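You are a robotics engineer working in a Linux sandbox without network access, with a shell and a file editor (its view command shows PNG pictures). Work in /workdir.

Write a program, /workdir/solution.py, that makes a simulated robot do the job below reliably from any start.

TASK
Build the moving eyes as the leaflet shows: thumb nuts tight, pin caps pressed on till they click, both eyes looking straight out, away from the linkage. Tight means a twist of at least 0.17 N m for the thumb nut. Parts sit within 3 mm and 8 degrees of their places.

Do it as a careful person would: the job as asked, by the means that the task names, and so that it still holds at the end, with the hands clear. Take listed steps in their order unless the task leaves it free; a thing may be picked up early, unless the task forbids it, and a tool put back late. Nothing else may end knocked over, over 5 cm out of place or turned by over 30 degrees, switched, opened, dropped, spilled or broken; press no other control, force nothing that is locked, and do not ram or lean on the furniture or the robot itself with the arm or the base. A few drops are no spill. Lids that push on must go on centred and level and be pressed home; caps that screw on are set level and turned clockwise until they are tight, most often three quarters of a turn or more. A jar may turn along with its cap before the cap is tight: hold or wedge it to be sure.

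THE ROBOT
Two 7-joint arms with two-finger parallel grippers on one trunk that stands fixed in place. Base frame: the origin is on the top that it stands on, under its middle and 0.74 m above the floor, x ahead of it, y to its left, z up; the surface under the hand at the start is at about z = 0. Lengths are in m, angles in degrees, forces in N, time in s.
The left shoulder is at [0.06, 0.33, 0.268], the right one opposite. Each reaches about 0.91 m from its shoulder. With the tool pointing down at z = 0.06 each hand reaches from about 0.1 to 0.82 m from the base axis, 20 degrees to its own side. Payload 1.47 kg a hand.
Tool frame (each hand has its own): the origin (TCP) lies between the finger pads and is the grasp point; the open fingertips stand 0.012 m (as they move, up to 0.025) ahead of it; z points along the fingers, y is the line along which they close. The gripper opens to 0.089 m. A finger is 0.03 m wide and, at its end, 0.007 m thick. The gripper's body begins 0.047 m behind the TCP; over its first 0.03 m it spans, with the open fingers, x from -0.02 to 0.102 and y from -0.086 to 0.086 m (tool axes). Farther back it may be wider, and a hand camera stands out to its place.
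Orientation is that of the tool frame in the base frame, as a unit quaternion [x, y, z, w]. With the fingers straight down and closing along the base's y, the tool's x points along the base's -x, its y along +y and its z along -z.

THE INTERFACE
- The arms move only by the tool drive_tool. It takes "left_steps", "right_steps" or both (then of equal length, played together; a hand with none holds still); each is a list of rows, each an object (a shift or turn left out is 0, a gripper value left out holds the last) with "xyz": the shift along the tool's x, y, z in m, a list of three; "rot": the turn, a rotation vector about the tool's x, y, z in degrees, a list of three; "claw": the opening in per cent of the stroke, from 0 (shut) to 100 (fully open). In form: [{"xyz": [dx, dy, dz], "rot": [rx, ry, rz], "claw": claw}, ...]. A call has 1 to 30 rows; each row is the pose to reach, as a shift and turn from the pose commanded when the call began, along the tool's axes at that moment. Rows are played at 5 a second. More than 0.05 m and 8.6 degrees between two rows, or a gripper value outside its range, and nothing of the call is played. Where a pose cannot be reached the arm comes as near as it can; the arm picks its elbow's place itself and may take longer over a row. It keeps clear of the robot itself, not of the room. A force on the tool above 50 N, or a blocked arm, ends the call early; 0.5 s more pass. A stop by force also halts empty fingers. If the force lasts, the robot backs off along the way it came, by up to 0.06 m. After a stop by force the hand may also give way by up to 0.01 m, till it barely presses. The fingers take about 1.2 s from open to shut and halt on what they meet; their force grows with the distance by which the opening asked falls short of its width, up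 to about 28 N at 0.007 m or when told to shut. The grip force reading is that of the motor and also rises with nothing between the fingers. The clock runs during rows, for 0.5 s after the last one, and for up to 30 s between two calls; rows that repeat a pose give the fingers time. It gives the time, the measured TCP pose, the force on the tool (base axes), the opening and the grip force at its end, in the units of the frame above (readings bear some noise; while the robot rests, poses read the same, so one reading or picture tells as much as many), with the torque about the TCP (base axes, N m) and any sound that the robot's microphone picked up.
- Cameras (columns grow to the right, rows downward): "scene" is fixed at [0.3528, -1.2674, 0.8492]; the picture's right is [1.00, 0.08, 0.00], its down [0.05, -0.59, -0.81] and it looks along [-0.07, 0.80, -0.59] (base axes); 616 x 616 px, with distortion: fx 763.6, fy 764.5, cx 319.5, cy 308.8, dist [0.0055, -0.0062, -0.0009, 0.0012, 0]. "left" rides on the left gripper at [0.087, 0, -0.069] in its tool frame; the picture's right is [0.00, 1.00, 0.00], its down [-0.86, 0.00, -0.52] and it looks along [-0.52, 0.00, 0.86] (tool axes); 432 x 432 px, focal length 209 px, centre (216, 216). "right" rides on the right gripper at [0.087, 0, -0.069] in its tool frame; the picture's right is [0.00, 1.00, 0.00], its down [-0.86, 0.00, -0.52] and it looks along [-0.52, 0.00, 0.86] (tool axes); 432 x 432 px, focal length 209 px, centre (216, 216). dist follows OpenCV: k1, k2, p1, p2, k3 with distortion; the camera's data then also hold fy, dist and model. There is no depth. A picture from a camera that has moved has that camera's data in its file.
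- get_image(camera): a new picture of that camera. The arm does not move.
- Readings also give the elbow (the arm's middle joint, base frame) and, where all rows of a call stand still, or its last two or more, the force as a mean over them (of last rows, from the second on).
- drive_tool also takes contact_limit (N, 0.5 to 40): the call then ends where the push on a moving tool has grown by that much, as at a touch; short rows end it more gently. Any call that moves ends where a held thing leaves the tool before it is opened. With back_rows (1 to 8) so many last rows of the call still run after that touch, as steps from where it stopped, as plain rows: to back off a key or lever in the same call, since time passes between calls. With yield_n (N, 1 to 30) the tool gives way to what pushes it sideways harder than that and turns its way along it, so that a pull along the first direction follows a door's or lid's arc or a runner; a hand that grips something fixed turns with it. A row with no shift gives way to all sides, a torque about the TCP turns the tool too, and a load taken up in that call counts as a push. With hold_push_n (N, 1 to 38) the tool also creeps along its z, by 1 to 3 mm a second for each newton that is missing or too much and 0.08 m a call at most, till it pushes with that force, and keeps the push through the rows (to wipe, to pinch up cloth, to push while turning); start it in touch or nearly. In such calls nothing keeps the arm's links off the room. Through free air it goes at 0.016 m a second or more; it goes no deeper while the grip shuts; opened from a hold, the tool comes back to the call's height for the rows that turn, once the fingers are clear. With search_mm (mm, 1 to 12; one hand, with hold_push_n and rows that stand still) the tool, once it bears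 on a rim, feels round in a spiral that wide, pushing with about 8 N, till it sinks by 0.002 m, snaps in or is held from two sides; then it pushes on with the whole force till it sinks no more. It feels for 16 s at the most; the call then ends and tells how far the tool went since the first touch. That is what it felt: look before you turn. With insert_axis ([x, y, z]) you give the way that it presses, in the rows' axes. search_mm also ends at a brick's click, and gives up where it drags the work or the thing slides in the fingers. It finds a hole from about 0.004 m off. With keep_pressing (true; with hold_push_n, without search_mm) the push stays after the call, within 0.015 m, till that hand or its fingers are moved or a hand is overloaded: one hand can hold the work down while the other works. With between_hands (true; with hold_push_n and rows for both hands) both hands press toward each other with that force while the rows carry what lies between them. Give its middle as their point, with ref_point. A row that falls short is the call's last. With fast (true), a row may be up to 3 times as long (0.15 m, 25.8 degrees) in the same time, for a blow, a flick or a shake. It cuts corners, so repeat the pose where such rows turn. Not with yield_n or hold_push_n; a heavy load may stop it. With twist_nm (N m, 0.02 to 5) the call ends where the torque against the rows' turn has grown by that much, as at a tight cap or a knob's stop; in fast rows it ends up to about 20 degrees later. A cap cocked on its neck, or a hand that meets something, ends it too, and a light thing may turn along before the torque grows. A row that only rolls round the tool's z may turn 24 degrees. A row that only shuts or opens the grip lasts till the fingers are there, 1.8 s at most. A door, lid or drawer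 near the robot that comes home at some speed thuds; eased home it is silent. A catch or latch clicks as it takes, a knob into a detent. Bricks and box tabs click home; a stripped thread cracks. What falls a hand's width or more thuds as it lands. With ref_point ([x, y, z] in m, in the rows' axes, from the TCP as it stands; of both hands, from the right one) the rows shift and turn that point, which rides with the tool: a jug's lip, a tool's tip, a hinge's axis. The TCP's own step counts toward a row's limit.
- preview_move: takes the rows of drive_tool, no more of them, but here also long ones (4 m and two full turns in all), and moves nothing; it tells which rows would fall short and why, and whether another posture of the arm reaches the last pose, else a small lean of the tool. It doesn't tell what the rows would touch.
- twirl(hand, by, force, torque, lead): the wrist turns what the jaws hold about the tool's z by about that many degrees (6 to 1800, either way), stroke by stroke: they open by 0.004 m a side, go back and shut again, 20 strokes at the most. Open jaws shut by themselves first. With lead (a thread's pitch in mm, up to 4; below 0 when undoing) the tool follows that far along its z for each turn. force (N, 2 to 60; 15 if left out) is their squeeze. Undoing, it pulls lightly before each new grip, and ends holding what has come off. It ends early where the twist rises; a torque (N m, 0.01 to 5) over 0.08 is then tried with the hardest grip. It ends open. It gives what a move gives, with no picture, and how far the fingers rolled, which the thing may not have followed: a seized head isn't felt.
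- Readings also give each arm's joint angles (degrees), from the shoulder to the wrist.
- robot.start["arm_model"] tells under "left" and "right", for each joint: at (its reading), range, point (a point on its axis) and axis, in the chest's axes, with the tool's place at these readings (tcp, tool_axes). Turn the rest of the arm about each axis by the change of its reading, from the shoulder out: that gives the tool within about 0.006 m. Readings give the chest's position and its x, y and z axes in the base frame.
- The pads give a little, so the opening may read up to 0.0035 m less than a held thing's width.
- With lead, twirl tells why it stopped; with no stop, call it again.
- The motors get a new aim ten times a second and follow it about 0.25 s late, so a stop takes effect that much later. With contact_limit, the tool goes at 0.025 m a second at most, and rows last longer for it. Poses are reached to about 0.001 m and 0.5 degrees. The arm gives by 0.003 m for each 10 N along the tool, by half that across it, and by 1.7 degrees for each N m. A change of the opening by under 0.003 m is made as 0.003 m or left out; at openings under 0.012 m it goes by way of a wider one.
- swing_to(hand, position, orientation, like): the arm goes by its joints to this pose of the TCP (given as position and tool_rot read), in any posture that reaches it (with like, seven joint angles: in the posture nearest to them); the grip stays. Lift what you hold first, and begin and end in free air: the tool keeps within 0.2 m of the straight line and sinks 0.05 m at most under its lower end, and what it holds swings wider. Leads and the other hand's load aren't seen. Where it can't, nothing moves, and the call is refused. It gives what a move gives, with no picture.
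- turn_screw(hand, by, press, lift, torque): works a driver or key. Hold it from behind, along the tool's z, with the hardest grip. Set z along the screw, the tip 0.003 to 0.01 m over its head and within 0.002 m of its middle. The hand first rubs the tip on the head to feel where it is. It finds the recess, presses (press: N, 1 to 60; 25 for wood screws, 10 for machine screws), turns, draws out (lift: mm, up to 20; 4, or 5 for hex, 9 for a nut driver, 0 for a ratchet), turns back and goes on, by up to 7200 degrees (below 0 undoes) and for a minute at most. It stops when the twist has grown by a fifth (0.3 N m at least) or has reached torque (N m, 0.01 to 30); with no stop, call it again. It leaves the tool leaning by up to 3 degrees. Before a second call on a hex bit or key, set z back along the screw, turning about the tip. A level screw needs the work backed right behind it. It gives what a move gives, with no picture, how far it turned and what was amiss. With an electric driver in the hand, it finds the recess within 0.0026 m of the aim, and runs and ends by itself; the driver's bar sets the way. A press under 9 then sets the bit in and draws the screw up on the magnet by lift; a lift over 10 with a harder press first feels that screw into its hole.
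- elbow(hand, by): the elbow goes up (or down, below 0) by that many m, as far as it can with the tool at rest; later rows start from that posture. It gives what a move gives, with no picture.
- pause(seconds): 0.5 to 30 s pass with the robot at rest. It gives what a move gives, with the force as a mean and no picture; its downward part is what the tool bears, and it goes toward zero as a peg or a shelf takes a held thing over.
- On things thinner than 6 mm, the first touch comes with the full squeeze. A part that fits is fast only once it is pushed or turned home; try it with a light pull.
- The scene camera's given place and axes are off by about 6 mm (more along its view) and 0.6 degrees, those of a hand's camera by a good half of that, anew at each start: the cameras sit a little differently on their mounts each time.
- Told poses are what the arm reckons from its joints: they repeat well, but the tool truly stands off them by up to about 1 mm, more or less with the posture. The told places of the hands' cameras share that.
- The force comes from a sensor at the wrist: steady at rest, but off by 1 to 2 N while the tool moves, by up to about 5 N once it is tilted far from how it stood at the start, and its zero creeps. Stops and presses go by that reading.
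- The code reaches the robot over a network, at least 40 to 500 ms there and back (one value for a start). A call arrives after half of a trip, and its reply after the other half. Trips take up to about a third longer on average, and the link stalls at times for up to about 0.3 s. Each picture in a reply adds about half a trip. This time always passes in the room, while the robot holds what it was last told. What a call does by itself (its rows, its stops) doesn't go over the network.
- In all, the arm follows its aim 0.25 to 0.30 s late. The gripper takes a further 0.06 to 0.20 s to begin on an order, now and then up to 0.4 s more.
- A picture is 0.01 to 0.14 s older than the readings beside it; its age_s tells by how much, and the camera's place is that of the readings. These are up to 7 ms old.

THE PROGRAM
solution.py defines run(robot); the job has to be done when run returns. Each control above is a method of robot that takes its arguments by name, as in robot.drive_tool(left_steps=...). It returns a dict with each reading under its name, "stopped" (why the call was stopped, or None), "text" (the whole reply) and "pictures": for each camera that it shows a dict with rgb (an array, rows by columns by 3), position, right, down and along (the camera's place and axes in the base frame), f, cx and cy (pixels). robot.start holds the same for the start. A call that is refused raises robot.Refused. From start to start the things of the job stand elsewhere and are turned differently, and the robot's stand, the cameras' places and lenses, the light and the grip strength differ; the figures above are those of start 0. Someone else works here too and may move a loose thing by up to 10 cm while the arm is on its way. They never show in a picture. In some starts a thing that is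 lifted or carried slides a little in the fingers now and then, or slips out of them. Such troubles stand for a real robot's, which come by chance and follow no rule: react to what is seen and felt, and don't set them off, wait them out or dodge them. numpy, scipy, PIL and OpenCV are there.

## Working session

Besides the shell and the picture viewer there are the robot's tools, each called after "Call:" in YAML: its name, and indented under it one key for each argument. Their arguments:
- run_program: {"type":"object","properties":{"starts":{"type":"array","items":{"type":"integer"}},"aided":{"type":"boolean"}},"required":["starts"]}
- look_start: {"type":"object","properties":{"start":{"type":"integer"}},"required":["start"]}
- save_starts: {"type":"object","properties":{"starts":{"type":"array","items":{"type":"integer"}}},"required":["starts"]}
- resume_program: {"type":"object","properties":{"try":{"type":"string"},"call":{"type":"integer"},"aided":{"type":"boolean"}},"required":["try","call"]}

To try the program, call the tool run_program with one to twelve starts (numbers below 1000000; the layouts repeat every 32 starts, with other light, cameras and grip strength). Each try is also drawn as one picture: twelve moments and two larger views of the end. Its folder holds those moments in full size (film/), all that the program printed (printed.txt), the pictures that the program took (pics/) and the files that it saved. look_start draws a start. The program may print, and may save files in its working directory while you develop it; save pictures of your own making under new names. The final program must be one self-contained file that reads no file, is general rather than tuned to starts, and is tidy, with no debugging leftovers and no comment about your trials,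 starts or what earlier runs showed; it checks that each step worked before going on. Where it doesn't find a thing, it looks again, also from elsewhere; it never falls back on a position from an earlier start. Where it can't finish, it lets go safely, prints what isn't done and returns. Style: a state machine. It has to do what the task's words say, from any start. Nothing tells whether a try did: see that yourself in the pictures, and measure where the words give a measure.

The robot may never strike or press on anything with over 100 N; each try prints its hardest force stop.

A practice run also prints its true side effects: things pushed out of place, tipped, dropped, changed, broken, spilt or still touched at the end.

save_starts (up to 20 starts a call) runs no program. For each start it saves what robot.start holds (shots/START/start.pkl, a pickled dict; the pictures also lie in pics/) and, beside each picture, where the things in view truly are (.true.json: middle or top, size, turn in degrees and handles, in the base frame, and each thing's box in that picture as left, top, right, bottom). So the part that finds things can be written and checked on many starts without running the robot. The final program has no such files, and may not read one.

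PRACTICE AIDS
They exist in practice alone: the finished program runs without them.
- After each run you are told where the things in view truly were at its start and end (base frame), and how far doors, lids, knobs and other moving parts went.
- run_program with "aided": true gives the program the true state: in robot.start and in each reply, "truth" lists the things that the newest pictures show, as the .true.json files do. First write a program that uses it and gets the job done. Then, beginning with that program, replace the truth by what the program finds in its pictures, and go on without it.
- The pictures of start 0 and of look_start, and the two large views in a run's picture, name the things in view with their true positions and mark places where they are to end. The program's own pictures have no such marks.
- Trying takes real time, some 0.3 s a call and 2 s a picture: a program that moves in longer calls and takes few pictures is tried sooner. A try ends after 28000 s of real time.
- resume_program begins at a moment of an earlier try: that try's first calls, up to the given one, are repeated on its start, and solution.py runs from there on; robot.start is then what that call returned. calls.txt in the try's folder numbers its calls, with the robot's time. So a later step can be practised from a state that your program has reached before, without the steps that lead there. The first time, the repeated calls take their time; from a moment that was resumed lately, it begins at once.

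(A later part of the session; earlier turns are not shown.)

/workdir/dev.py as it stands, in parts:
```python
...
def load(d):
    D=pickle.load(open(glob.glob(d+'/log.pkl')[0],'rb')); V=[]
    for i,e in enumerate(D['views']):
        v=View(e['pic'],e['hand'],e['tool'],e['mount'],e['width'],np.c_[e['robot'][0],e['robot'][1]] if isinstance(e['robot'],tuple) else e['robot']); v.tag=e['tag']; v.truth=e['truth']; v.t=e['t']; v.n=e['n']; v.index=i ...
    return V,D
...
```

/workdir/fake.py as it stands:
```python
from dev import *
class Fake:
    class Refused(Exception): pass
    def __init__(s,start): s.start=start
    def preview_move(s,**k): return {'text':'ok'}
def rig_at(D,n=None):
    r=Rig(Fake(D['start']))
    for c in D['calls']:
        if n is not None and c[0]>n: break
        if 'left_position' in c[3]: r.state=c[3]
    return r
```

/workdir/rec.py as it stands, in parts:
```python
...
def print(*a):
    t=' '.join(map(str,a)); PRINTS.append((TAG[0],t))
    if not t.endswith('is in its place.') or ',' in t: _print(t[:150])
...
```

```bash
cd /workdir; cat > d81.py <<'E'
import pickle,sys,glob,numpy as np
for d in sorted(glob.glob(sys.argv[1])):
    try: D=pickle.load(open(d+'/log.pkl','rb'))
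    except Exception as e: continue
    last=None; out=[]
    for i,v in enumerate(D['views']):
        s=v['before']
        if not s or not v['tag'].split(':')[1] not in('orient','find_plate','calibrate'): continue
        r=[(round(a*1e3),round(b*1e3)) for a,b in s['room']]
        if r!=last: out.append((i,v['tag'],r)); last=r
    print(d[5:], len(D['views']))
    if len(sys.argv)>2:
        for o in out: print('  ',*o)
    else:
        late=[o for o in out if o[1].split(':')[1] not in ('survey',)]
        k=[o for o in out if o[1].split(':')[1]=='survey']
        print('   survey end',k[-1:][0][2] if k else None,' end',out[-1])
E
python3 d81.py 'runs/046_start182' 1; python3 d81.py 'runs/04[126]_*'
```

```text
046_start182 359
   14 0:survey [(-1503, -145), (137, 563), (725, 1499)]
   15 0:survey [(-1503, -145), (137, 563), (729, 1499)]
   16 0:survey [(-1503, -173), (137, 563), (729, 1499)]
   18 0:survey [(-1503, -189), (137, 563), (729, 1499)]
   20 0:survey [(-1503, -189), (137, 563), (737, 1499)]
   130 13:hunt [(-1503, -189), (237, 563), (737, 1499)]
   157 2:hunt [(-1503, -189), (269, 563), (737, 1499)]
   164 2:hunt [(-1503, -189), (361, 563), (737, 1499)]
   169 2:hunt [(-1503, -189), (737, 1499)]
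   171 2:hunt [(-1503, -205), (737, 1499)]
   177 2:hunt [(-1503, -217), (737, 1499)]
   183 2:hunt [(-1503, -217), (761, 1499)]
   184 2:hunt [(-1503, -217), (765, 1499)]
   204 2:hunt [(-1503, -217), (801, 1499)]
   219 2:hunt [(-1503, -217), (809, 1203), (1289, 1499)]
   252 1:hunt [(-1503, -217), (829, 1203), (1289, 1499)]
   253 1:hunt [(-1503, -217), (829, 1183), (1289, 1499)]
   350 1:hunt [(-1503, -217), (829, 1063), (1289, 1499)]
041_start102 140
   survey end [(-1503, -201), (133, 559), (737, 1167), (1277, 1499)]  end (17, '0:survey', [(-1503, -201), (133, 559), (737, 1167), (1277, 1499)])
041_start103 140
   survey end [(-1503, -261), (101, 527), (685, 1123), (1345, 1499)]  end (21, '0:survey', [(-1503, -261), (101, 527), (685, 1123), (1345, 1499)])
041_start105 116
   survey end [(-1503, -189), (137, 563), (737, 1171), (1337, 1499)]  end (107, '5:search', [(-1503, -205), (137, 563), (737, 1167), (1337, 1499)])
041_start106 137
   survey end [(-1503, -189), (137, 563), (737, 1171), (1177, 1499)]  end (20, '0:survey', [(-1503, -189), (137, 563), (737, 1171), (1177, 1499)])
041_start108 145
   survey end [(-1503, -189), (161, 587), (737, 1167), (1269, 1499)]  end (22, '0:approach', [(-1503, -205), (161, 587), (737, 1167), (1269, 1499)])
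041_start109 284
   survey end [(-1503, -425), (-55, 371), (545, 1015), (1225, 1499)]  end (172, '3:hunt', [(-1503, -425), (-55, 371), (549, 1015), (1225, 1499)])
041_start111 166
   survey end [(-1503, -877), (-503, -77), (85, 503), (749, 1499)]  end (20, '0:survey', [(-1503, -877), (-503, -77), (85, 503), (749, 1499)])
041_start115 174
   survey end [(-1503, -193), (137, 559), (729, 1499)]  end (167, '16:grasp', [(-1503, -197), (137, 559), (729, 1499)])
041_start117 149
   survey end [(-1503, -209), (149, 571), (729, 1111), (1169, 1499)]  end (22, '0:approach', [(-1503, -225), (149, 571), (729, 1111), (1169, 1499)])
041_start119 144
   survey end [(-1503, -213), (129, 551), (725, 1131), (1249, 1499)]  end (17, '0:survey', [(-1503, -213), (129, 551), (725, 1131), (1249, 1499)])
041_start121 141
   survey end [(-1503, -189), (137, 563), (737, 1499)]  end (21, '0:approach', [(-1503, -201), (137, 563), (737, 1499)])
041_start124 143
   survey end [(-1503, -193), (137, 563), (729, 1167), (1269, 1499)]  end (17, '0:survey', [(-1503, -193), (137, 563), (729, 1167), (1269, 1499)])
042_start128 164
   survey end [(-1503, -173), (125, 547), (745, 1499)]  end (20, '0:survey', [(-1503, -173), (125, 547), (745, 1499)])
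042_start129 170
   survey end [(-1503, -189), (137, 559), (737, 1499)]  end (144, '13:grasp', [(-1503, -201), (137, 559), (737, 1499)])
042_start132 138
   survey end [(-1503, -809), (-455, -33), (141, 1499)]  end (22, '0:approach', [(-1503, -809), (-455, -33), (141, 583), (865, 1499)])
042_start133 148
   survey end [(-1503, -177), (165, 587), (745, 1191), (1305, 1499)]  end (16, '0:survey', [(-1503, -177), (165, 587), (745, 1191), (1305, 1499)])
042_start135 160
   survey end [(-1503, -257), (101, 527), (685, 1499)]  end (21, '0:survey', [(-1503, -257), (101, 527), (685, 1499)])
042_start136 147
   survey end [(-1503, -805), (-463, -41), (129, 563), (737, 1499)]  end (22, '0:approach', [(-1503, -805), (-463, -41), (129, 563), (881, 1499)])
042_start139 157
   survey end [(-1503, -181), (169, 595), (733, 1499)]  end (16, '0:survey', [(-1503, -181), (169, 595), (733, 1499)])
042_start142 161
   survey end [(-1503, -177), (113, 539), (741, 1163), (1205, 1499)]  end (147, '15:grasp', [(-1503, -177), (117, 539), (753, 1163), (1205, 1499)])
042_start144 156
   survey end [(-1503, -205), (137, 563), (737, 1499)]  end (21, '0:survey', [(-1503, -205), (137, 563), (737, 1499)])
042_start145 138
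   survey end [(-1503, -193), (137, 563), (729, 1499)]  end (22, '0:approach', [(-1503, -209), (137, 563), (729, 1499)])
042_start146 157
   survey end [(-1503, -189), (137, 563), (737, 1167), (1273, 1499)]  end (21, '0:approach', [(-1503, -205), (137, 563), (737, 1167), (1273, 1499)])
042_start148 158
   survey end [(-1503, -541), (-159, 267), (441, 871), (973, 1499)]  end (53, '3:grasp', [(-1503, -541), (-159, 263), (441, 871), (973, 1499)])
046_start162 140
   survey end [(-1503, -193), (137, 563), (737, 1499)]  end (98, '9:grasp', [(-1503, -201), (137, 563), (737, 1499)])
046_start163 137
   survey end [(-1503, -193), (137, 563), (737, 1499)]  end (20, '0:survey', [(-1503, -193), (137, 563), (737, 1499)])
046_start182 359
   survey end [(-1503, -189), (137, 563), (737, 1499)]  end (350, '1:hunt', [(-1503, -217), (829, 1063), (1289, 1499)])
046_start184 144
   survey end [(-1503, -197), (137, 559), (733, 1163), (1269, 1499)]  end (53, '3:grasp', [(-1503, -197), (137, 559), (733, 1163), (1289, 1499)])
046_start186 143
   survey end [(-1503, -357), (-11, 411), (581, 1499)]  end (22, '0:approach', [(-1503, -381), (-11, 411), (581, 1499)])
046_start187 139
   survey end [(-1503, -181), (129, 551), (741, 1191), (1217, 1499)]  end (22, '0:approach', [(-1503, -185), (129, 551), (741, 1191), (1217, 1499)])
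046_start189 143
   survey end [(-1503, -625), (-263, 159), (333, 759), (981, 1499)]  end (18, '0:survey', [(-1503, -625), (-263, 159), (333, 759), (981, 1499)])
046_start190 144
   survey end [(-1503, -181), (157, 583), (741, 1159), (1265, 1499)]  end (16, '0:survey', [(-1503, -181), (157, 583), (741, 1159), (1265, 1499)])
046_start191 152
   survey end [(-1503, -193), (137, 563), (737, 1167), (1177, 1499)]  end (27, '0:approach', [(-1503, -201), (137, 563), (737, 1167), (1177, 1499)])
046_start201 150
   survey end [(-1503, -189), (137, 559), (737, 1163), (1293, 1499)]  end (22, '0:approach', [(-1503, -205), (137, 559), (737, 1163), (1293, 1499)])
046_start208 152
   survey end [(-1503, -205), (137, 563), (729, 1499)]  end (18, '0:survey', [(-1503, -205), (137, 563), (729, 1499)])
046_start222 159
   survey end [(-1503, -177), (157, 579), (741, 1499)]  end (20, '0:survey', [(-1503, -177), (157, 579), (741, 1499)])
```

```bash
cd /workdir; cat src/d_models.py | sed -n 1,140p; cat src/e_vision.py | sed -n 95,241p; cat err_lib.py
```

```text
# ---------------------------------------------------------------- the hand and the foot of the camera pole

POLE_FOOT = (Shape([cylinder(0, 0, 47, 0, 42), box(-40, 42, -30, 30, 42, 88), box(-110, 72, -26, 26, 88, 108)]), np.eye(4))


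def finger_reach(width):
    """How far the fingertips stand ahead of the TCP at an opening."""
    return float(np.interp(width, np.array([0, 15, 28, 40, 60, 75, 89]) * MM,
                           np.array([24.4, 25.2, 25.0, 24.1, 21.2, 17.5, 12.3]) * MM))


def slab(half, outline):
    """The hull of an outline in the tool's y and z, so thick to each side."""
    return Hull([(x, y, z) for x in (-half, half) for y, z in outline])


@functools.lru_cache(maxsize=None)
def finger_shape(width):
    """The fingers and their links in the tool's frame, at an opening in mm."""
    tip, inner, knee = finger_reach(width * MM) / MM, width / 2, (52 + 0.42 * width, -35 - 0.33 * width)
    parts = ((16, rectangle(inner - 0.3, inner + 7.3, tip - 41, tip + 0.5)),
             (9, rectangle(inner, inner + 14, tip - 42, tip - 10)),
             (14.5, [(inner, tip - 39), (inner + 16, tip - 39), (inner + 16, tip - 50), (30, -52), (8, -52)]),
             (10, [(inner + 15, tip - 41), (inner + 28, tip - 54), (inner + 15, tip - 62)]),
             (8, [(inner + 28, tip - 54), knee, (52, -52 - 0.4 * width), (inner + 15, tip - 62)]))
    return Shape([slab(half, np.array(outline) * (side, 1)) for half, outline in parts for side in (1, -1)])


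@functools.lru_cache(maxsize=None)
def hand_points(width):
    """Points all over the edges of the gripper, its camera and the wrist, in the tool's frame."""
    solids = [Prism(rectangle(-24, 24, -51, 51, 9), -75, -46), Prism(rectangle(-29, 29, -52, 52, 10), -90, -75),
              Prism(rectangle(-37, 37, -52, 52, 16), -160, -90), Prism(circle(0, 0, 47, 12), -295, -160),
              box(72, 115, -18, 18, -105, -60), box(30, 90, -7, 7, -135, -90), box(-58, -28, -20, 20, -125, -78)]
    return np.vstack([solid.wire(10 * MM) for solid in solids] + [solid.wire(6 * MM) for solid in finger_shape(width).solids])


# ---------------------------------------------------------------- the kit (sizes in mm)

PLATE_TOP = 9
PIVOTS = ((-72.5, -56.5), (7.5, -56.5))
STUDS = ((85.5, 8.5), (85.5, 68.5))
CRADLE = (61.5, 38.5)
SHAFT_X, CRANK_THROW, LEVER_HALF = -24, 13, 22.5


def plate_shape():
    top, walls = PLATE_TOP, ((20, 23, 21, 56), (20, 43, 21, 24), (20, 43, 53, 56),
                             (100, 103, 21, 56), (76.5, 103, 21, 24), (76.5, 103, 53, 56))
    return Shape([box(-112.5, 112.5, -86.5, 86.5, 4, top, side=0.3, foot=0.2), box(-95.3, 30.4, -18.45, -6.6, top, 27),
                  box(-104.6, -32.9, 43.8, 79.4, top, 27, top=0.5, side=0.3, foot=0.3),
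                  *(box(*wall, top, 16.3, top=0.6, side=0.3, foot=0.3) for wall in walls),
                  *(cylinder(*pivot, 3, top, 43.5, top=0.5, foot=0.3) for pivot in PIVOTS),
                  *(cylinder(*stud, 3, top, 46.5, top=0.5, foot=0.3) for stud in STUDS)])


def pin(x, z0, z1):
    return cylinder(x, 0, 2.45, z0, z1 - 0.7, foot=0.4)


def hole(x, radius, z):
    """The rim of a hole, in a top face or, at z = 0, in the foot."""
    return mark(level(circle(x, 0, radius, 16), z), UP if z else -UP)


def bar(spacing, width, radius, *extras):
    """A flat bar with a hole at each end."""
    half = (spacing + width) / 2
    return Shape([box(-half, half, -width / 2, width / 2, 0, 8, corner=2), *extras],
                 [hole(side * spacing / 2, radius, z) for side in (1, -1) for z in (0, 8)])


def eye_rim(radius, centre):
    """The edge between the ball and its flat foot."""
    ring = level(circle(0, 0, radius), 0)
    return np.vstack([edge(a, b, -UP, unit((a + b) / 2 - UP * centre * MM)) for a, b in zip(ring, np.roll(ring, -1, 0))])


def eye_ring(x, radius):
    return mark(np.insert(circle(0, 14.3, radius), 0, x, axis=1) * MM, np.array([1.0, 0, 0]), 1.5)


@dataclasses.dataclass(eq=False)
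class Kind:
    """A kind of part, upright in a frame at the middle of its foot."""
    name: str
    count: int
    shape: Shape
    paint: tuple            # its two tints, and its least and most lightness, against the table's
    width: float            # between the fingers
    tips: float             # height of the fingertips over its foot
    entry: float            # how far it goes down over its pins or into its seat
    like: tuple = (0,)      # turns after which it is the same
    round: bool = False     # it can be gripped from any side
    holds: tuple = (0,)     # where along x it can be gripped
    proud: float = 0.0      # how far over its place it stops until it is screwed or pressed home

    @property
    def height(self):
        return self.shape.corners[:, 2].max()

    def middle(self):
        """About where its weight lies."""
        hulls = [ConvexHull(solid.corners) for solid in self.shape.solids]
        return np.average([(hull.min_bound + hull.max_bound) / 2 for hull in hulls], 0, [hull.volume for hull in hulls])

    def outline(self):
        """Points all over its edges."""
        return np.vstack([solid.wire(8 * MM) for solid in self.shape.solids])

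    def upended(self, T):
        """The pose of a part that stands on its head where it would stand upright at pose T."""
        return T @ flat(z=self.height) @ turned(x=180)

    def askew(self, T, wanted):
        """By how many degrees a part at pose T is turned from a wanted pose, in so far as that shows."""
        return 0.0 if self.like is ANY_TURN else wrap(yaw_of(T) - yaw_of(wanted), 360 / len(self.like))

    @property
    def radius(self):
        return np.linalg.norm(self.shape.corners[:, :2], axis=1).max()


ANY_TURN = tuple(range(0, 360, 15))
PLATE = plate_shape()
MOTOR = Kind("gear motor", 1, Shape([
    RoundedBox((-38, -14, 0), (8, 14, 22.2), 2.5), RoundedBox((8, -13.9, 0), (37.9, 13.9, 22), 2.6),
    cylinder(SHAFT_X, 0, 9, 21, 24.2, top=0.5, side=0, foot=0),
    box(SHAFT_X - 4, SHAFT_X + 4, -2.6, 2.6, 24.2, 32.5, top=2, side=1.5, foot=1)]), (0.07, 0.26, -0.5, 0.8), 28, 9.5, 7.5, holds=(-4,))
STRAP = Kind("motor strap", 1, bar(60, 18, 3.7), (0, -0.01, -0.3, 1.5), 18, 1.8, 16, like=(0, 180))
NUT = Kind("thumb nut", 2, Shape([cylinder(0, 0, 12.45, 4.8, 13.2), cylinder(0, 0, 6, 0, 4.8, top=0, side=0.3, foot=0.3)],
                                 [hole(0, 3, 13.2), hole(0, 3, 0)]), (0.11, 0.4, -0.9, 1.2), 24.8, 4.5, 8, like=ANY_TURN, round=True, proud=5.8)
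SPACER = Kind("spacer", 2, Shape([cylinder(0, 0, 9, 0, 18)], [hole(0, 3.9, 18), hole(0, 3.9, 0)]), (0.01, 0.04, -0.1, 0.9), 18, 5, 35, like=ANY_TURN, round=True)
LEVER = Kind("eye lever", 2, Shape([box(-31.5, 31.5, -9, 9, 0, 10, corner=2.5), box(-29.5, -15.5, -7, 7, 10, 19),
                                    pin(LEVER_HALF, 10, 26)]), (-0.14, -0.28, -0.6, 0.4), 18, 1.8, 17, holds=(-8,))
CRANK = Kind("crank wheel", 1, Shape([cylinder(0, 0, 19, 0, 11.8), pin(CRANK_THROW, 11.8, 28)], [hole(0, 3.5, 0)]), (0.32, 0.4, -0.5, 0.5), 38, 1.8, 9, round=True)
        return (mask > 0) | self.cover(finger_shape(round(self.width / MM)), self.tool, 3) | self.cover(*POLE_FOOT, 2)

    def unhidden(self, points, others=()):
        """Which points are in the picture and not behind the fingers or the other (shape, pose)s."""
        seen = self.inside(self.project(points))
        for shape, T in [(finger_shape(round(self.width / MM)), self.tool), *others]:
            back = inverse(T)
            if seen.any():
                seen[seen] = ~shape.hides(carry(back, self.eye), carry(back, points[seen]), 0.3 * MM)
        return seen


def visible_edges(view, shape, T, others=()):
    """The edge samples of a shape at pose T that show in a view."""
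    eye = carry(inverse(T), view.eye)
    samples = shape.samples(eye)
    samples = samples[shape.facing(samples, eye)]
    samples = samples[view.unhidden(carry(T, samples[:, :3]), others)]
    return samples[~shape.hides(eye, samples[:, :3], -0.12 * MM)]


def edge_geometry(view, samples, T):
    """Camera-frame points, pixels, unit normals in the picture and weights of edge samples."""
    to_camera = inverse(view.camera) @ T
    local = carry(to_camera, samples[:, :3])
    pixels = view.pixels(local)
    along = view.pixels(local + samples[:, 3:6] @ to_camera[:3, :3].T) - pixels
    length = np.linalg.norm(along, axis=1) + 1e-9
    normals = np.c_[-along[:, 1], along[:, 0]] / length[:, None]
    return local, pixels, normals, samples[:, 12] * np.minimum(length / 3, 1.0)


def edge_profiles(view, samples, T, reach):
    """Looks across each edge, so many pixels far, for the picture's edges.

    Returns per sample a row of offsets in pixels, how clearly an edge shows at each (0 to 1),
    the offset's rates by a step of the shape and by a step of the camera, and a weight.
    """
    local, pixels, normals, weights = edge_geometry(view, samples, T)
    offsets = np.arange(-reach - 1.0, reach + 1.01, 0.5)
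    across = pixels[:, None] + offsets[:, None] * normals[:, None]
    aside = np.c_[normals[:, 1], -normals[:, 0]][:, None]
    profile = sum(view.sample(view.colour, across + k * aside) for k in (-1, 0, 1)) / 3
    slope = np.linalg.norm(profile[:, 2:] - profile[:, :-2], axis=2)
    before, here, after = slope[:, :-2], slope[:, 1:-1], slope[:, 2:]
    clear = here ** 2 / (here ** 2 + EDGE_CONTRAST ** 2) * ((here >= before) & (here > after))
    found = offsets[2:-2] + np.clip(0.25 * (before - after) / np.minimum(before - 2 * here + after, -1e-9), -0.25, 0.25)
    rate = np.c_[normals, -(normals * local[:, :2]).sum(1) / local[:, 2]] * (view.f / local[:, 2:])
    own = rate @ (inverse(view.camera) @ T)[:3, :3]
    return found, clear, np.c_[own, np.cross(samples[:, :3], own)], -np.c_[rate, np.cross(local, rate)], weights


def match_edges(view, samples, T, reach):
    """As edge_profiles, with only the likeliest edge for each sample."""
    found, clear, *rest = edge_profiles(view, samples, T, reach)
    pick = np.arange(len(found)), (clear * np.exp(-(found / (reach + 0.5)) ** 2)).argmax(1)
    return found[pick], clear[pick], *rest


def agreement(views, shape, T, things, reach):
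    """The length of a shape's edges that the views show within so many pixels, less half of the rest."""
    total = 0.0
    for view in views:
        samples = visible_edges(view, shape, T, things)
        if len(samples):
            offsets, clear, _, _, weights = match_edges(view, samples, T, reach)
            total += weights @ (1.5 * clear * np.exp(-(offsets / (0.8 * reach)) ** 2) - 0.5)
    return total


def robust(offsets, reach):
    return 1 / (1 + (offsets / max(0.45, 0.3 * reach)) ** 2) ** 2


def spread(x, y, z, roll, pitch, yaw):
    """Standard deviations of a pose, from mm and degrees."""
    return np.r_[np.array([x, y, z]) * MM, np.radians([roll, pitch, yaw])]


def step_between(A, B):
    shift, turn = difference(A, B)
    return np.r_[shift, np.radians(turn)]


def best_shift(views, samples, T, stiffness, guess):
    """The small level shift at which the most edges coincide with the picture's; it tells close, parallel edges apart."""
    ticks = np.linspace(-2.5, 2.5, 15) * min(np.linalg.norm(view.eye - T[:3, 3]) / view.f for view in views)
    shifts = np.array(list(itertools.product(ticks, ticks)))
    away = shifts + step_between(guess, T)[:2]
    scores = -0.5 * (away @ stiffness * away).sum(1)
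    bins = np.arange(-4, 4.1, 0.25)
    for view, seen in zip(views, samples):
        if len(seen):
            found, clear, J, _, weights = edge_profiles(view, seen[::1 + len(seen) // 500], T, 4)
            table = (clear[..., None] * np.exp(-((found[..., None] - bins) / 0.7) ** 2)).max(1)
            index = np.clip(np.round((shifts @ J[:, :2].T - bins[0]) / 0.25), 0, len(bins) - 1).astype(int)
            scores += table[np.arange(len(table)), index] @ weights
    return flat(*shifts[scores.argmax()])


def fit(views, shape, guess, sigma, others=(), frame=None):
    """Refines a pose by the edges in the views; returns it and the share of edges found.

    The guess may be off by sigma, in its own axes or in those of a frame.
    """
    axes = np.kron(np.eye(2), np.eye(3) if frame is None else guess[:3, :3].T @ frame[:3, :3])
    T, stiffness, support = guess, axes / sigma ** 2 @ axes.T, 0.0
    for count, reach in enumerate((4, 3, 2, 1.5, 1.5, 1.5)):
        if count in (0, 3):
            samples = [visible_edges(view, shape, T, others) for view in views]
        if count == 3:
            T = T @ best_shift(views, samples, T, stiffness[:2, :2], guess)
        normal = stiffness.copy()
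        pull = -normal @ step_between(guess, T)
        found = total = 0.0
        for view, seen in zip(views, samples):
            if len(seen):
                offsets, clear, J, _, weights = match_edges(view, seen, T, reach)
                w = weights * clear * robust(offsets, reach)
                normal += (J.T * w) @ J
                pull += (J.T * w) @ offsets
                found += (weights * clear * np.exp(-(offsets / 1.2) ** 2)).sum()
                total += weights.sum()
        T = T @ nudge(np.linalg.solve(normal, pull))
        support = found / (total + 1.0)
    return T, support


def sweep(views, shape, T, span, step, turns=(0,), others=()):
    """Tries a pose at level shifts within a span and at some turns; returns the best and its score."""
    ticks = np.arange(-round(span / step), round(span / step) + 1) * step
    shifts = np.array([(x, y, 0) for x in ticks for y in ticks])
    best = T, -1.0
    for turn in turns:
        posed = flat(*T[:3, 3], turn) @ pose(axes=T[:3, :3])
        scores, total = np.zeros(len(shifts)), 3.0
        for view in views:
            samples = visible_edges(view, shape, posed, others)
            samples = samples[::1 + len(samples) // 400]
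            if len(samples):
                local, _, (nx, ny), weights = (part.T if k == 2 else part for k, part in enumerate(edge_geometry(view, samples, posed)))
                grain = view.sample(view.grain, view.pixels(local + (shifts @ view.camera[:3, :3])[:, None]))
                scores += grain[..., 0] @ (weights * (nx * nx - ny * ny)) + grain[..., 1] @ (weights * 2 * nx * ny)
                total += weights.sum()
        if scores.max() / total > best[1]:
            best = pose(shifts[scores.argmax()]) @ posed, scores.max() / total
    return best
from dev import *
KN={k.name:k for k in KINDS}
def nearest_t(v,kind,T):
    c=[t for t in v.truth or [] if NAMES.get(t['name']) is kind]
    t=min(c,key=lambda t:np.linalg.norm(np.array(t['centre'][:2])-T[:2,3]),default=None)
    return t if t and np.linalg.norm(np.array(t['centre'][:2])-T[:2,3])<0.03 else None
```

```bash
cd /workdir; cat src/la_rescue.py | sed -n 1,100p; sed -n 100,158p src/j_table.py; grep -l "locate(" d*.py e*.py m*.py t.py 2>/dev/null
```

```text
# ---------------------------------------------------------------- standing a fallen part up

DRAG = 0.028


@dataclasses.dataclass(eq=False)
class Rescue:
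    """How a part that lies anyhow is taken, and in which pose it is let go."""
    score: float
    part: Part
    pick: np.ndarray
    width: float
    rest: np.ndarray        # its pose over the spot as it is let go
    hand: str = None
    spot: np.ndarray = None

    @property
    def grasp(self):
        return inverse(self.part.pose) @ self.pick

    @property
    def opening(self):
        return self.width + RELEASE_OPENING


@dataclasses.dataclass(eq=False)
class Drag:
    """Between which poses the shut fingers draw a part along."""
    score: float
    part: Part
    hand: str
    first: np.ndarray
    last: np.ndarray


def pinches(part):
    """Yields the nearly level lines along which a part can be pinched, with its width there and the points that bear."""
    kind, up = part.kind, part.pose[2, :3]
    body = np.vstack([solid.corners for solid in kind.shape.solids[:2 if kind is MOTOR else 1]])
    low, high = body.min(0), body.max(0)
    ticks = [np.linspace(a + MM, b - MM, round((b - a) / (2 * MM))) for a, b in zip(low, high)]
    options = [(axis, high[k] - low[k], itertools.product(*ticks[:k], [(low[k] + high[k]) / 2], *ticks[k + 1:]))
               for k, axis in enumerate(np.eye(3))]
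    if kind.round:
        waist = [kind.shape.solids[0].centre] if kind is EYE else [UP * z for z in ticks[2]]
        angles = math.atan2(up[0], -up[1]) + np.radians(np.arange(0, 180, 20))
        options = [(np.array([math.cos(a), math.sin(a), 0]), kind.width * MM, waist) for a in angles] + options[2:] * (kind is SPACER)
    for axis, width, points in options:
        if abs(axis @ up) < (0.3 if kind.round else 0.6) and width < STROKE - RELEASE_OPENING:
            yield part.pose[:3, :3] @ axis, width, carry(part.pose, list(points))


def clutches(line, width, points, hand, floor, bite):
    """Yields tool poses that shut along a line on these points and keep the hand over a level, each with its share of the wanted bite."""
    reach, anchors = finger_reach(width), []
    for point in sorted(points, key=lambda point: np.linalg.norm(point - points.mean(0))):
        if all(np.linalg.norm(point - anchor) > 0.3 * np.ptp(points, axis=0).max() for anchor in anchors):
            anchors.append(point)
    down = unit(line * line[2] - UP)
    for y, lean, anchor, aside, depth in itertools.product((line, -line), (-42, *range(-30, 71, 10)), anchors, (-12, -7, 0, 7, 12), (2, 5, 9)):
        T = pose(anchor, np.c_[np.cross(y, down), y, down]) @ turned(y=lean) @ flat(aside * MM, 0, depth * MM - reach)
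        T = raised(T, max(0.0, floor + 1.5 * MM - carry(T, hand)[:, 2].min()))
        x, _, z = carry(inverse(T), points).T
        inside = np.sort(np.minimum(0.015 - abs(x), reach - z))[-3:]
        yield T, np.clip(inside.mean() / bite, 0, 1) ** 0.5 * (1 - abs(x.mean()) / 0.2)


def landings(part, line):
    """Turns that bring a part toward upright before it is let go, and for each what it is worth once the part has settled."""
    corners = carry(pose(axes=part.pose[:3, :3]), part.kind.shape.corners - part.kind.middle)
    aside = unit(np.cross(line, UP))
    axes = [unit(np.cross(part.pose[:3, 2], UP) + 1e-6 * line)] if tilt_of(part.pose) < 160 else [line, -line, aside, -aside]
    turns, worths = [], []
    for axis in axes:
        angles = tilt_of(part.pose) % 3 + np.arange(-30, 151, 3)
        R = Rotation.from_rotvec(np.outer(angles, axis), degrees=True).as_matrix()
        heights = np.pad(-(R[:, 2] @ corners.T).min(1), 1, constant_values=1.0)
        rests = np.arange(len(angles))
        for _ in angles:
            rests += np.argmin([heights[rests + 1], heights[rests], heights[rests + 2]], axis=0).choose([0, -1, 1])
        tilts = np.degrees(np.arccos(np.clip(R[rests, 2] @ part.pose[:3, 2], -1, 1)))
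        gained = tilt_of(part.pose) - tilts
        worth = np.where(tilts < 10, 1.0, np.where(gained > 40, 0.3 if part.kind is EYE else 0.5, 0.02 * (gained > -10)))
        turns.append(R)
        worth = np.mean([ndimage.minimum_filter1d(worth, size) for size in (3, 5, 7, 9)], axis=0)
        worths.append(worth * np.clip(1 - abs(angles - angles[rests]) / 80, 0, 1))
    turns = np.vstack(turns)
    return turns, np.concatenate(worths), (turns[:, 2] @ corners.T).min(1)


def rescues(part):
    """The ways to take a part and let it go low over the table, judged by the hand's own shape alone; the best first."""
    middle, options = carry(part.pose, part.kind.middle), []
    floor, bite = max(0.0, carry(part.pose, part.kind.shape.corners)[:, 2].min()), (9 if part.kind is EYE else 4) * MM
    for line, width, points in pinches(part):
        hand = hand_points(round((width + RELEASE_OPENING) / MM))
        hand = hand[ConvexHull(hand).vertices]
        turns, worths, feet = landings(part, line)
    """An eyeball's pose, turned about its own axis to where the picture shows the green iris."""
    ball = EYE.shape.solids[0]
    around, up = np.meshgrid(np.radians(np.arange(0, 360, 3)), np.radians(np.arange(-30, 80, 3)))
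    normals = np.dstack([np.cos(up) * np.cos(around), np.cos(up) * np.sin(around), np.sin(up)]).reshape(-1, 3)
    points = carry(T, ball.centre + ball.radius * normals)
    sight = view.eye - points
    facing = (normals @ T[:3, :3].T * sight).sum(1) / np.linalg.norm(sight, axis=1)
    weights = np.cos(up).ravel() * facing * (facing > 0.2) * view.unhidden(points, others)
    if not weights.any():
        return T
    colour = view.sample(view.colour, view.project(points))
    colour = colour - np.median(colour[weights > 0], axis=0)
    iris = np.clip(np.maximum(-colour[:, 1] / 0.08, -colour[:, 0] - 0.3), 0, 1) - 0.4
    turns = np.arange(0, 360, 2)
    gazes = np.c_[np.cos(np.radians(turns)), np.sin(np.radians(turns)), np.zeros(len(turns))]
    scores = (gazes @ normals.T > 0.85) @ (weights * iris) - 0.01 * gazes @ unit(carry(inverse(T), view.eye))
    return T @ turned(z=turns[scores.argmax()])


def seek(view, kind, guess, others=(), turns=(-4, -2, 0, 2, 4)):
    """Finds an upright part within some millimetres of a guess; returns its pose and the share of its edges found."""
    sigma = spread(2, 2, 0.01, 0.01, 0.01, 0.01 if kind.like is ANY_TURN else 5)
    step = np.clip(np.linalg.norm(view.eye - guess[:3, 3]) / 150, MM, 1.5 * MM)
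    T, _ = sweep([view], kind.shape, guess, 7.5 * MM, step, (0,) if kind.round else turns, others)
    T, support = fit([view], kind.shape, T, sigma, others)
    if kind is CRANK:
        T, support = fit([view], kind.shape, sweep([view], kind.shape, T, MM, 0.5 * MM, range(0, 360, 8), others)[0], sigma, others)
    elif kind is EYE:
        T, support = fit([view], kind.shape, toward_iris(view, T, others), sigma, others)
    return flat(*T[:2, 3], guess[2, 3], yaw_of(T)), support


def on_its_head(view, kind, T, others):
    """Whether a round part shows better upside down than upright at pose T. Any tilt lifts an eyeball off its flat."""
    shape, sigma = BARE_BALL if kind is EYE else kind.shape, spread(2, 2, 0.01, 0.01, 0.01, 0.01)
    upended, _ = sweep([view], shape, kind.upended(T), 6 * MM, MM)
    return fit([view], shape, upended, sigma, others)[1] > fit([view], shape, T, sigma, others)[1] + 0.03


def recognise(scene, mask, points):
    """The part that best explains a patch, or None. A patch that is cut by the picture's border counts less."""
    view, best = scene.view, None
    whole = 1.0 if mask[2:-2, 2:-2].sum() == len(rows) else 0.72
    _, sides, heading = cv2.minAreaRect((points[:, :2] / MM).astype(np.float32))
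    heading += 90 * (sides[1] > sides[0])
    for kind in KINDS:
        length = np.ptp(kind.shape.corners[:, 0]) / MM
        if paint_misfit(kind, scene.contrast[mask].mean(0)) > 0.075 or not 0.6 * length < max(sides) < 1.2 * length + 28:
            continue
        middle = view.on_level([columns.mean(), rows.mean()], 0.4 * kind.height)
        turns = (-9, -4, 0, 4, 9, 171, 176, 180, 184, 189)[:10 // len(kind.like)]
        T, support = seek(view, kind, flat(*middle[:2], 0, heading), turns=turns)
        cover = view.cover(kind.shape, T)
        overlap = (cover & mask).sum() / ((cover & ~scene.hidden) | mask).sum()
        merit = whole * support * overlap * (cover & ~scene.hidden).sum() / max(cover.sum(), 1)
        if best is None or merit > best.merit:
            best = Part(kind, T, merit, np.linalg.norm(view.eye - T[:3, 3]))
    return best
d25.py
d26.py
d68.py
d73.py
```

```bash
cd /workdir; cat d73.py; cat d68.py | head -40; cat dev.py | head -70; sed -n 140,179p src/d_models.py; sed -n 100,125p src/la_rescue.py
```

```text
from d68 import *
import k as K
def dbg(name):
    c,b,pl,kind,views,things=case('tmp/loc/'+name+'.pkl'); t=c['truth']
    p=locate([Clues(v,kind,b.tints[v.hand],things) for v in views],kind,c['point'],things)
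    T=p.pose; cen=carry(T,EYE.shape.solids[0].centre)
    print(name,t['centre'],t['yaw'],t['tilt'],'found c',cen,'gaze',T[:3,0],f't{tilt_of(T):.0f} m{p.merit:.2f} agree {agreement(views,kind.shape,T,things,1.5):.0f}')
    for yaw in (yaw_of(T),t['yaw']):
        U,s=fit(views,kind.shape,flat(*cen[:2],0,yaw),spread(3,3,.5,.5,.5,8),things,np.eye(4)); print('   upright',U[:3,3],round(yaw_of(U)),round(s,2),round(agreement(views,kind.shape,U,things,1.5)))
    print('   ball',[ (carry(U,EYE.shape.solids[0].centre),round(s,2)) for U,s in [fit(views,BARE_BALL,flat(*cen[:2],cen[2]-0.0143),spread(3,3,3,.01,.01,.01),things)]])
    ims=[]
    for v in views:
        im=cv2.resize(v.rgb,None,fx=4,fy=4,interpolation=cv2.INTER_CUBIC); raw=im.copy()
        for q in v.project(carry(T,visible_edges(v,kind.shape,T,things)[:,:3])): cv2.circle(im,tuple(int(x) for x in (q+0.5)*4),1,(255,0,0),-1)
        u,w=((v.project(cen[None])[0]+.5)*4).astype(int); im=np.pad(im,((130,130),(130,130),(0,0))); ims.append(im[w:w+260,u:u+260])
    return np.hstack(ims+[np.zeros_like(ims[0])]*(3-len(ims)))
from PIL import Image
R=[dbg(n) for n in sys.argv[1:]]; R+=[np.zeros_like(R[0])]*(len(R)%2)
Image.fromarray(np.vstack([np.hstack(R[i:i+2]) for i in range(0,len(R),2)])).save('tmp/a.png')
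# runs the locate benchmark
from d27 import *
import glob,multiprocessing as mp
def case(f):
    c=pickle.load(open(f,'rb')); b,mv,pl=bench_at(c,c['snap']); kind=KN[c['kind']]
    views=[View(e['pic'],e['hand'],e['tool'],e['mount'],e['width'],e['robot']) for e in c['views']]
    things=b.room+b.assembly()+[(p.kind.shape,p.pose) for p in b.loose]
    return c,b,pl,kind,views,things
def mid(kind,T): return carry(T,(kind.shape.corners.min(0)+kind.shape.corners.max(0))/2)
def one(f):
    c,b,pl,kind,views,things=case(f); t=c['truth']; t0=time.time()
    p=locate([Clues(v,kind,b.tints[v.hand],things) for v in views],kind,c['point'],things)
    r=dict(f=f[8:-4],kind=kind.name,t=t,merit=p.merit if p else 0,pose=p and p.pose,dt=time.time()-t0)
    if p and t:
        sym=kind in (STRAP,SPACER,LINK); tt=min(t['tilt'],180-t['tilt']) if sym else t['tilt']
        r['d']=np.linalg.norm(mid(kind,p.pose)-t['centre'])*1e3; r['dtilt']=abs(tilt_of(p.pose)-tt); r['tilt']=tilt_of(p.pose)
    return r
def good(r): return r.get('d',99)<4 and r.get('dtilt',99)<10
if __name__=='__main__':
    import re
    F=sorted(glob.glob('tmp/loc/*'))
    if len(sys.argv)>2: F=[f for f in F if re.search(sys.argv[2],pickle.load(open(f,'rb'))['kind']+f)]
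    R=mp.Pool(2).map(one,F,1); pickle.dump(R,open(f'tmp/loc_{sys.argv[1]}.pkl','wb'))
    P=[r for r in R if r['t']]
    print('present',len(P),'good',sum(map(good,P)),'good&sure',sum(good(r) and r['merit']>0.5 for r in P),'bad&sure',sum(not good(r) and r['merit']>0.48 for r in P),'time %.1f'%np.mean([r['dt'] for r in R]))
    for r in P:
        if not good(r) or r['merit']<0.5: print(f"{r['f']:18s}{r['kind']:11s} z{r['t']['centre'][2]*1e3:.0f} t{r['t']['tilt']:<4d} -> m{r['merit']:.2f} d{r.get('d',0):.1f} t{r.get('tilt',0):.0f}")
    print('absent',[(r['f'][2:],r['kind'][:5],round(r['merit'],2)) for r in R if not r['t'] and r['merit']>0.3],len(R)-len(P))
from k import *
import pickle,time
from tile import tile
np.set_printoptions(precision=3,suppress=True,linewidth=200)
MOUNT0=pose((0.0867,0,-0.0694),np.array([[0,1,0],unit([-0.856,0,-0.517]),unit([-0.517,0,0.856])]).T)
def mkview(e,mount=MOUNT0,src='tool'):
    p=e['pic']; C=pose(p['position'],Rotation.from_matrix(np.array([p['right'],p['down'],p['along']]).T).as_matrix())
    T=C@inverse(MOUNT0)
    if src=='tool': T[:3,3]=e['tools'][e['hand']][:3,3]
    return View(p,T,mount,e['widths'][e['hand']])
def overlay(v,items,s=3,crop=None,size=None,gain=0.7):
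    im=(255*(v.rgb[...,::-1]/230.).clip(0,1)**gain).astype(np.uint8)
    pts=[]
    for k,(shape,T) in enumerate(items):
        sm=visible_edges(v,shape,T,items[:k]+items[k+1:]); pts.append(v.project(carry(T,sm[:,:3])))
    if crop=='auto':
        P=v.project(carry(items[0][1],items[0][0].corners)); c=(P.min(0)+P.max(0))/2; r=(P.max(0)-P.min(0)).max()/2*1.15+5
        size=size or 300; s=size/2/r; o=c-r; W=H=size
    else: o=np.array([-.5,-.5]); W=int(432*s); H=int(360*s)
    im=cv2.warpAffine(im,np.array([[s,0,-s*o[0]],[0,s,-s*o[1]]]),(W,H),flags=cv2.INTER_CUBIC)
    for k,P in enumerate(pts):
        for p in (P-o)*s: cv2.circle(im,(int(p[0]*8),int(p[1]*8)),8,[(0,255,0),(255,0,255),(255,255,0)][min(k,2)],-1,cv2.LINE_AA,3)
    return im
def bundle(groups,builder,params,free,fitmount=True,psig=2.0,its=(6,5,4,3,3,2,2,2,1.5,1.5,1.5,1.5),tsig=None,vsig=None):
    """groups: list of [views,T]; each has own pose. Shared mount per call."""
    P=dict(params); P0=dict(params); G=len(groups); nf=len(free)
    tsig=spread(10,10,2,0.3,0.3,10) if tsig is None else tsig
    T0=[g[1].copy() for g in groups]
    for reach in its:
        sh=builder(**P); shs=[builder(**{**P,k:P[k]+1e-3}) for k in free]
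        n=nf+6+6*G; A=np.zeros((n,n)); b=np.zeros(n); stats=[]
        for gi,g in enumerate(groups):
            for v in g[0]:
                T=g[1]; eye=carry(inverse(T),v.eye); S=sh.samples(eye); idx=np.flatnonzero(sh.facing(S,eye))
                idx=idx[v.unhidden(carry(T,S[idx,:3]),g[2] if len(g)>2 else ())]; idx=idx[~sh.hides(eye,S[idx,:3],-0.12e-3)]
                if not len(idx): continue
                r,Js,Jc,w,c=match_edges(v,S[idx],T,reach)
                J=np.zeros((len(r),n))
                for j,s2 in enumerate(shs):
                    S2=s2.samples(eye)
                    if len(S2)==len(S): J[:,j]=((S2[idx,:3]-S[idx,:3])*Js[:,:3]).sum(1)/1e-3
                if fitmount: J[:,nf:nf+6]=Jc
                J[:,nf+6+6*gi:nf+12+6*gi]=Js
                ww=w*c*robust(r,reach); A+=(J.T*ww)@J; b+=(J.T*ww)@r; stats.append((np.sqrt((w*c*r*r).sum()/(w*c).sum()),(w*c*np.exp(-(r/1.2)**2)).sum()/w.sum()))
            sl=slice(nf+6+6*gi,nf+12+6*gi); A[sl,sl]+=np.diag(1/tsig**2); b[sl]-=step_between(T0[gi],g[1])/tsig**2
        A[:nf,:nf]+=np.eye(nf)/psig**2; b[:nf]-=np.array([P[k]-P0[k] for k in free])/psig**2
        A[nf:nf+6,nf:nf+6]+=np.diag(1/spread(3,3,3,1,1,1)**2)
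        d=np.linalg.solve(A,b)
        for j,k in enumerate(free): P[k]+=d[j]
        for gi,g in enumerate(groups):
            g[1]=g[1]@nudge(d[nf+6+6*gi:nf+12+6*gi])
            for v in g[0]: v.mount=v.mount@nudge(d[nf:nf+6])
    sd=np.sqrt(np.diag(np.linalg.inv(A)))
    print(' '.join(f'{k}={P[k]:.2f}({sd[j]:.2f})' for j,k in enumerate(free))); print('rms,support',np.mean(stats,0))
    return P
def tri(obs):
    A=np.zeros((3,3));b=np.zeros(3)
    for v,p in obs:
        d=unit(v.rays(np.array(p,float))); M=np.eye(3)-np.outer(d,d); A+=M; b+=M@v.eye
    return np.linalg.solve(A,b)
import glob
def load(d):
    D=pickle.load(open(glob.glob(d+'/log.pkl')[0],'rb')); V=[]
    for i,e in enumerate(D['views']):
        v=View(e['pic'],e['hand'],e['tool'],e['mount'],e['width'],np.c_[e['robot'][0],e['robot'][1]] if isinstance(e['robot'],tuple) else e['robot']); v.tag=e['tag']; v.truth=e['truth']; v.t=e['t']; v.n=e['n']; v.index=i; V.append(v)
    return V,D
NAMES={'gear motor':MOTOR,'motor strap':STRAP,'thumb nut':NUT,'white spacer':SPACER,'blue eye lever':LEVER,'orange crank wheel':CRANK,'red tie bar':TIE,'green link':LINK,'pin cap':CAP,'eyeball':EYE}
def tpose(t):
    return flat(t['centre'][0],t['centre'][1],t['foot_top_z'][0],t['yaw']-90*(t['name'] in('eyeball','orange crank wheel')))
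def all_truth(V):
CRANK = Kind("crank wheel", 1, Shape([cylinder(0, 0, 19, 0, 11.8), pin(CRANK_THROW, 11.8, 28)], [hole(0, 3.5, 0)]), (0.32, 0.4, -0.5, 0.5), 38, 1.8, 9, round=True)
TIE = Kind("tie bar", 1, bar(80, 16, 3.2, pin(0, 8, 24)), (0.38, 0.24, -0.6, 0.4), 16, 1.8, 16, like=(0, 180))
LINK = Kind("link", 1, bar(79.2, 14, 3.1), (-0.27, 0.08, -0.5, 0.4), 14, 1.8, 16, like=(0, 180), holds=(20, -20))
CAP = Kind("pin cap", 4, Shape([cylinder(0, 0, 6.95, 0, 11, top=0.5), cylinder(0, 0, 5.1, 11, 13, side=0, foot=0)], [hole(0, 2.5, 0)]),
           (0, 0, -1.5, -0.15), 14, 6, 8, like=ANY_TURN, round=True, proud=1.8)
EYE = Kind("eyeball", 2, Shape([Ball(14.3, 20)], [eye_ring(17.1, 10.9), eye_ring(19.8, 4.65), eye_rim(14, 14.3), mark(level(rectangle(-7.3, 7.3, -7.3, 7.3), 0), -UP, 1.5)]), (0.01, 0.05, 0.05, 0.9), 40, 6, 9, round=True)
BARE_BALL = Shape(EYE.shape.solids)
KINDS = (MOTOR, STRAP, NUT, SPACER, LEVER, CRANK, TIE, LINK, CAP, EYE)


@dataclasses.dataclass(eq=False)
class Step:
    """A part's place: on one point, or across two, each given as (what bears it, x, y) in that thing's frame."""
    name: str
    kind: Kind
    z: float
    points: list
    turn: float = 0.0       # against what bears it


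STEPS = (
    Step("motor", MOTOR, 9, [("plate", *CRADLE)]),
    Step("strap", STRAP, 31, [("plate", *stud) for stud in STUDS]),
    Step("first nut", NUT, 39, [("plate", *STUDS[0])]),
    Step("second nut", NUT, 39, [("plate", *STUDS[1])]),
    Step("first spacer", SPACER, 9, [("plate", *PIVOTS[0])]),
    Step("second spacer", SPACER, 9, [("plate", *PIVOTS[1])]),
    Step("first lever", LEVER, 27, [("plate", PIVOTS[0][0], PIVOTS[0][1] + LEVER_HALF)], 90),
    Step("second lever", LEVER, 27, [("plate", PIVOTS[1][0], PIVOTS[1][1] + LEVER_HALF)], 90),
    Step("crank", CRANK, 33, [("motor", SHAFT_X, 0)], -90),
    Step("tie bar", TIE, 37, [("first lever", LEVER_HALF, 0), ("second lever", LEVER_HALF, 0)]),
    Step("link", LINK, 45, [("tie bar", 0, 0), ("crank", CRANK_THROW, 0)]),
    Step("first lever's cap", CAP, 45.3, [("first lever", LEVER_HALF, 0)]),
    Step("second lever's cap", CAP, 45.3, [("second lever", LEVER_HALF, 0)]),
    Step("tie bar's cap", CAP, 53.3, [("tie bar", 0, 0)]),
    Step("crank's cap", CAP, 53.3, [("crank", CRANK_THROW, 0)]),
    Step("first eye", EYE, 37, [("first lever", -LEVER_HALF, 0)], 180),
    Step("second eye", EYE, 37, [("second lever", -LEVER_HALF, 0)], 180),
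)
STEP_NAMED = {step.name: step for step in STEPS}
        turns, worths, feet = landings(part, line)
        for T, firmness in clutches(line, width, points, hand, floor, bite):
            if firmness > 0.6:
                falls = np.maximum(feet - (turns[:, 2] @ (carry(T, hand) - middle).T).min(1) + 1.5 * MM, 0)
                leans = np.degrees(np.arccos(np.clip(-turns[:, 2] @ T[:3, 2], -1, 1)))
                scores = worths * np.exp(-falls / 0.014) * (falls < 0.025) * (leans < 75) * (1 - leans / 200)
                k = scores.argmax()
                rest = pose(UP * (falls[k] - feet[k]), turns[k] @ part.pose[:3, :3]) @ pose(-part.kind.middle)
                options.append(Rescue(scores[k] * firmness * (1 - (180 - tilt_of(T)) / 200), part, T, width, rest))
    return sorted((option for option in options if option.score > 0.01), key=lambda option: -option.score)


def overhung(part, things):
    """Whether lifting a part would take it into something."""
    body = carry(part.pose, part.kind.outline)
    least = np.minimum(room_at(body, things), 0) - 1.5 * MM
    return any((room_at(body + height * UP, things) < least).any() for height in np.arange(5, 41, 5) * MM)


def plan_rescue(planner, part):
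    """The best rescue that an arm can make among the things that stand around, or None."""
    bench, best = planner.bench, None
    things = bench.around(but=part) + bench.assembly()
    spots = {hand: planner.free_spots([hand], part.pose[:3, 3])[:4] for hand in HANDS}
    for option in rescues(part)[:2500]:
        if best and option.score < 1.2 * best.score:
```

```bash
cd /workdir; ls tmp/loc | wc -l; grep -l "tmp/loc/" *.py; cat d67.py | head -40; cat d27.py | head -30
```

```text
144
d67.py
d68.py
d73.py
# builds the locate benchmark: hunts whose point is near a true part of the kind
from d27 import *
from dev import load,NAMES
import glob,os
os.makedirs('tmp/loc',exist_ok=True); n=0
for d in sys.argv[1:]:
    V,D=load(d); v0=0; prev=None; seen=collections.Counter()
    for e in D['events']:
        if e['tag'].endswith(':hunt') and e['views']-v0>=2 and prev['missing']:
            views=V[v0:min(e['views'],v0+3)]; kind=KN[prev['missing'][0]]; s=e['snap']
            ex=s['missing'][2] if s['missing'] else None
            if ex is not None and len(ex)==len(prev['missing'][2]): prev=s; v0=e['views']; continue
            ts=[t for v in views for t in v.truth if NAMES.get(t['name']) is kind]
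            fitted=[(s['plate']@T)[:3,3] for k,T in prev['fitted'].items() if [x for x in STEPS if x.name==k][0].kind is kind]
            sound=[T[:3,3] for nme,T,_,_ in prev['loose'] if nme==kind.name]
            ts=[t for t in ts if all(np.linalg.norm(np.array(t['centre'][:2])-f[:2])>0.008 for f in fitted)]
            if ex is None:
                # the point is where the lines of sight meet
                A=np.zeros((2,2));bb=np.zeros(2)
                for v in views:
                    u=unit(v.tool[:2,0]);M=np.eye(2)-np.outer(u,u);A+=M;bb+=M@v.tool[:2,3]
                point=np.r_[np.linalg.lstsq(A,bb,rcond=1e-3)[0],0.004]
            else: point=ex[-1]
            t=min(ts,key=lambda t:np.linalg.norm(np.array(t['centre'][:2])-point[:2]),default=None)
            if t and abs(np.array(t['centre'][:2])-point[:2]).max()>0.075: t=None
            key=(e['tag'],t and tuple(np.round(t['centre'],2))); seen[key]+=1
            if seen[key]<=2:
                loose=[x for x in s['loose'] if x[0]!=kind.name or t is None or np.linalg.norm(x[1][:2,3]-t['centre'][:2])>0.03]
                pickle.dump(dict(run=d,tag=e['tag'],views=[D['views'][v.index] for v in views],kind=kind.name,point=point,truth=t,snap={**s,'loose':loose,'fitted':prev['fitted']},extra=D['extra'],start=D['start'],calls=D['calls'][:1]),open(f'tmp/loc/{d[5:]}_{v0}.pkl','wb')); n+=1
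        prev=e['snap']; v0=e['views']
print(n)
from fake import *
import sys,re
np.set_printoptions(precision=3,suppress=True)
KN={k.name:k for k in KINDS}
def bench_at(D,s):
    rig=rig_at(D); mv=Mover(rig); X=D['extra']
    b=Bench(X['floor'],X['tints'],[np.zeros(3)]+[a.shoulder for a in rig.arms.values()])
    b.relief.clear=np.unpackbits(X['clear'])[:b.relief.clear.size].reshape(b.relief.clear.shape)>0; b.relief.bare=X['bare']; b.gaps=X['gaps']; b.room=b.fixtures(); mv.room=b.room
    b.plate=s['plate']; b.loose=[Part(KN[n],T,m,r) for n,T,m,r in s['loose']]; b.fitted={k:Part([x for x in STEPS if x.name==k][0].kind,T) for k,T in s['fitted'].items()}
    return b,mv,Planner(mv,b)
def desc(m):
    if m is None: return None
    G=m.spot@m.grasp; x=carry(inverse(m.pick),carry(m.part.pose,m.part.kind.middle))
    return f"score {m.score:.2f} {m.hand} w{m.width*1e3:.0f} lean {180-tilt_of(m.pick):.0f}->{180-tilt_of(G):.0f} tilt->{tilt_of(m.spot):.0f} fall {carry(m.spot,m.part.kind.shape.corners)[:,2].min()*1e3:.1f} com {x*1e3}"
if __name__=='__main__':
    D=pickle.load(open('runs/021_start12/log.pkl','rb')); s=[e for e in D['events'] if e['tag']=='4:choose'][0]['snap']
    b,mv,pl=bench_at(D,s); spot=pl.free_spots(HANDS,b.plate[:3,3])[0]; print(spot)
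    for kind,R in ((EYE,turned(y=144)),(EYE,turned(y=170)),(NUT,turned(y=180))) if len(sys.argv)>1 else ((SPACER,turned(y=90)),(CAP,turned(y=90)),(CAP,turned(y=180)),(NUT,turned(y=90)),(NUT,turned(y=180)),(NUT,turned(y=37)),(CRANK,turned(y=90)),(CRANK,turned(y=150)),(EYE,turned(y=144)),(EYE,turned(y=90)),
                   (LEVER,turned(x=90)),(LEVER,turned(x=180)@turned(y=8)),(TIE,turned(x=90)),(TIE,turned(x=117)),(LINK,turned(x=90)),(STRAP,turned(x=90)),(MOTOR,turned(x=90)),(MOTOR,turned(x=140))):
        T=flat(*spot[:2],-carry(R,kind.shape.corners)[:,2].min(),40)@R; t0=time.time()
        print(kind.name,round(tilt_of(T)),desc(plan_rescue(pl,Part(kind,T))),f'{time.time()-t0:.0f}s')
```

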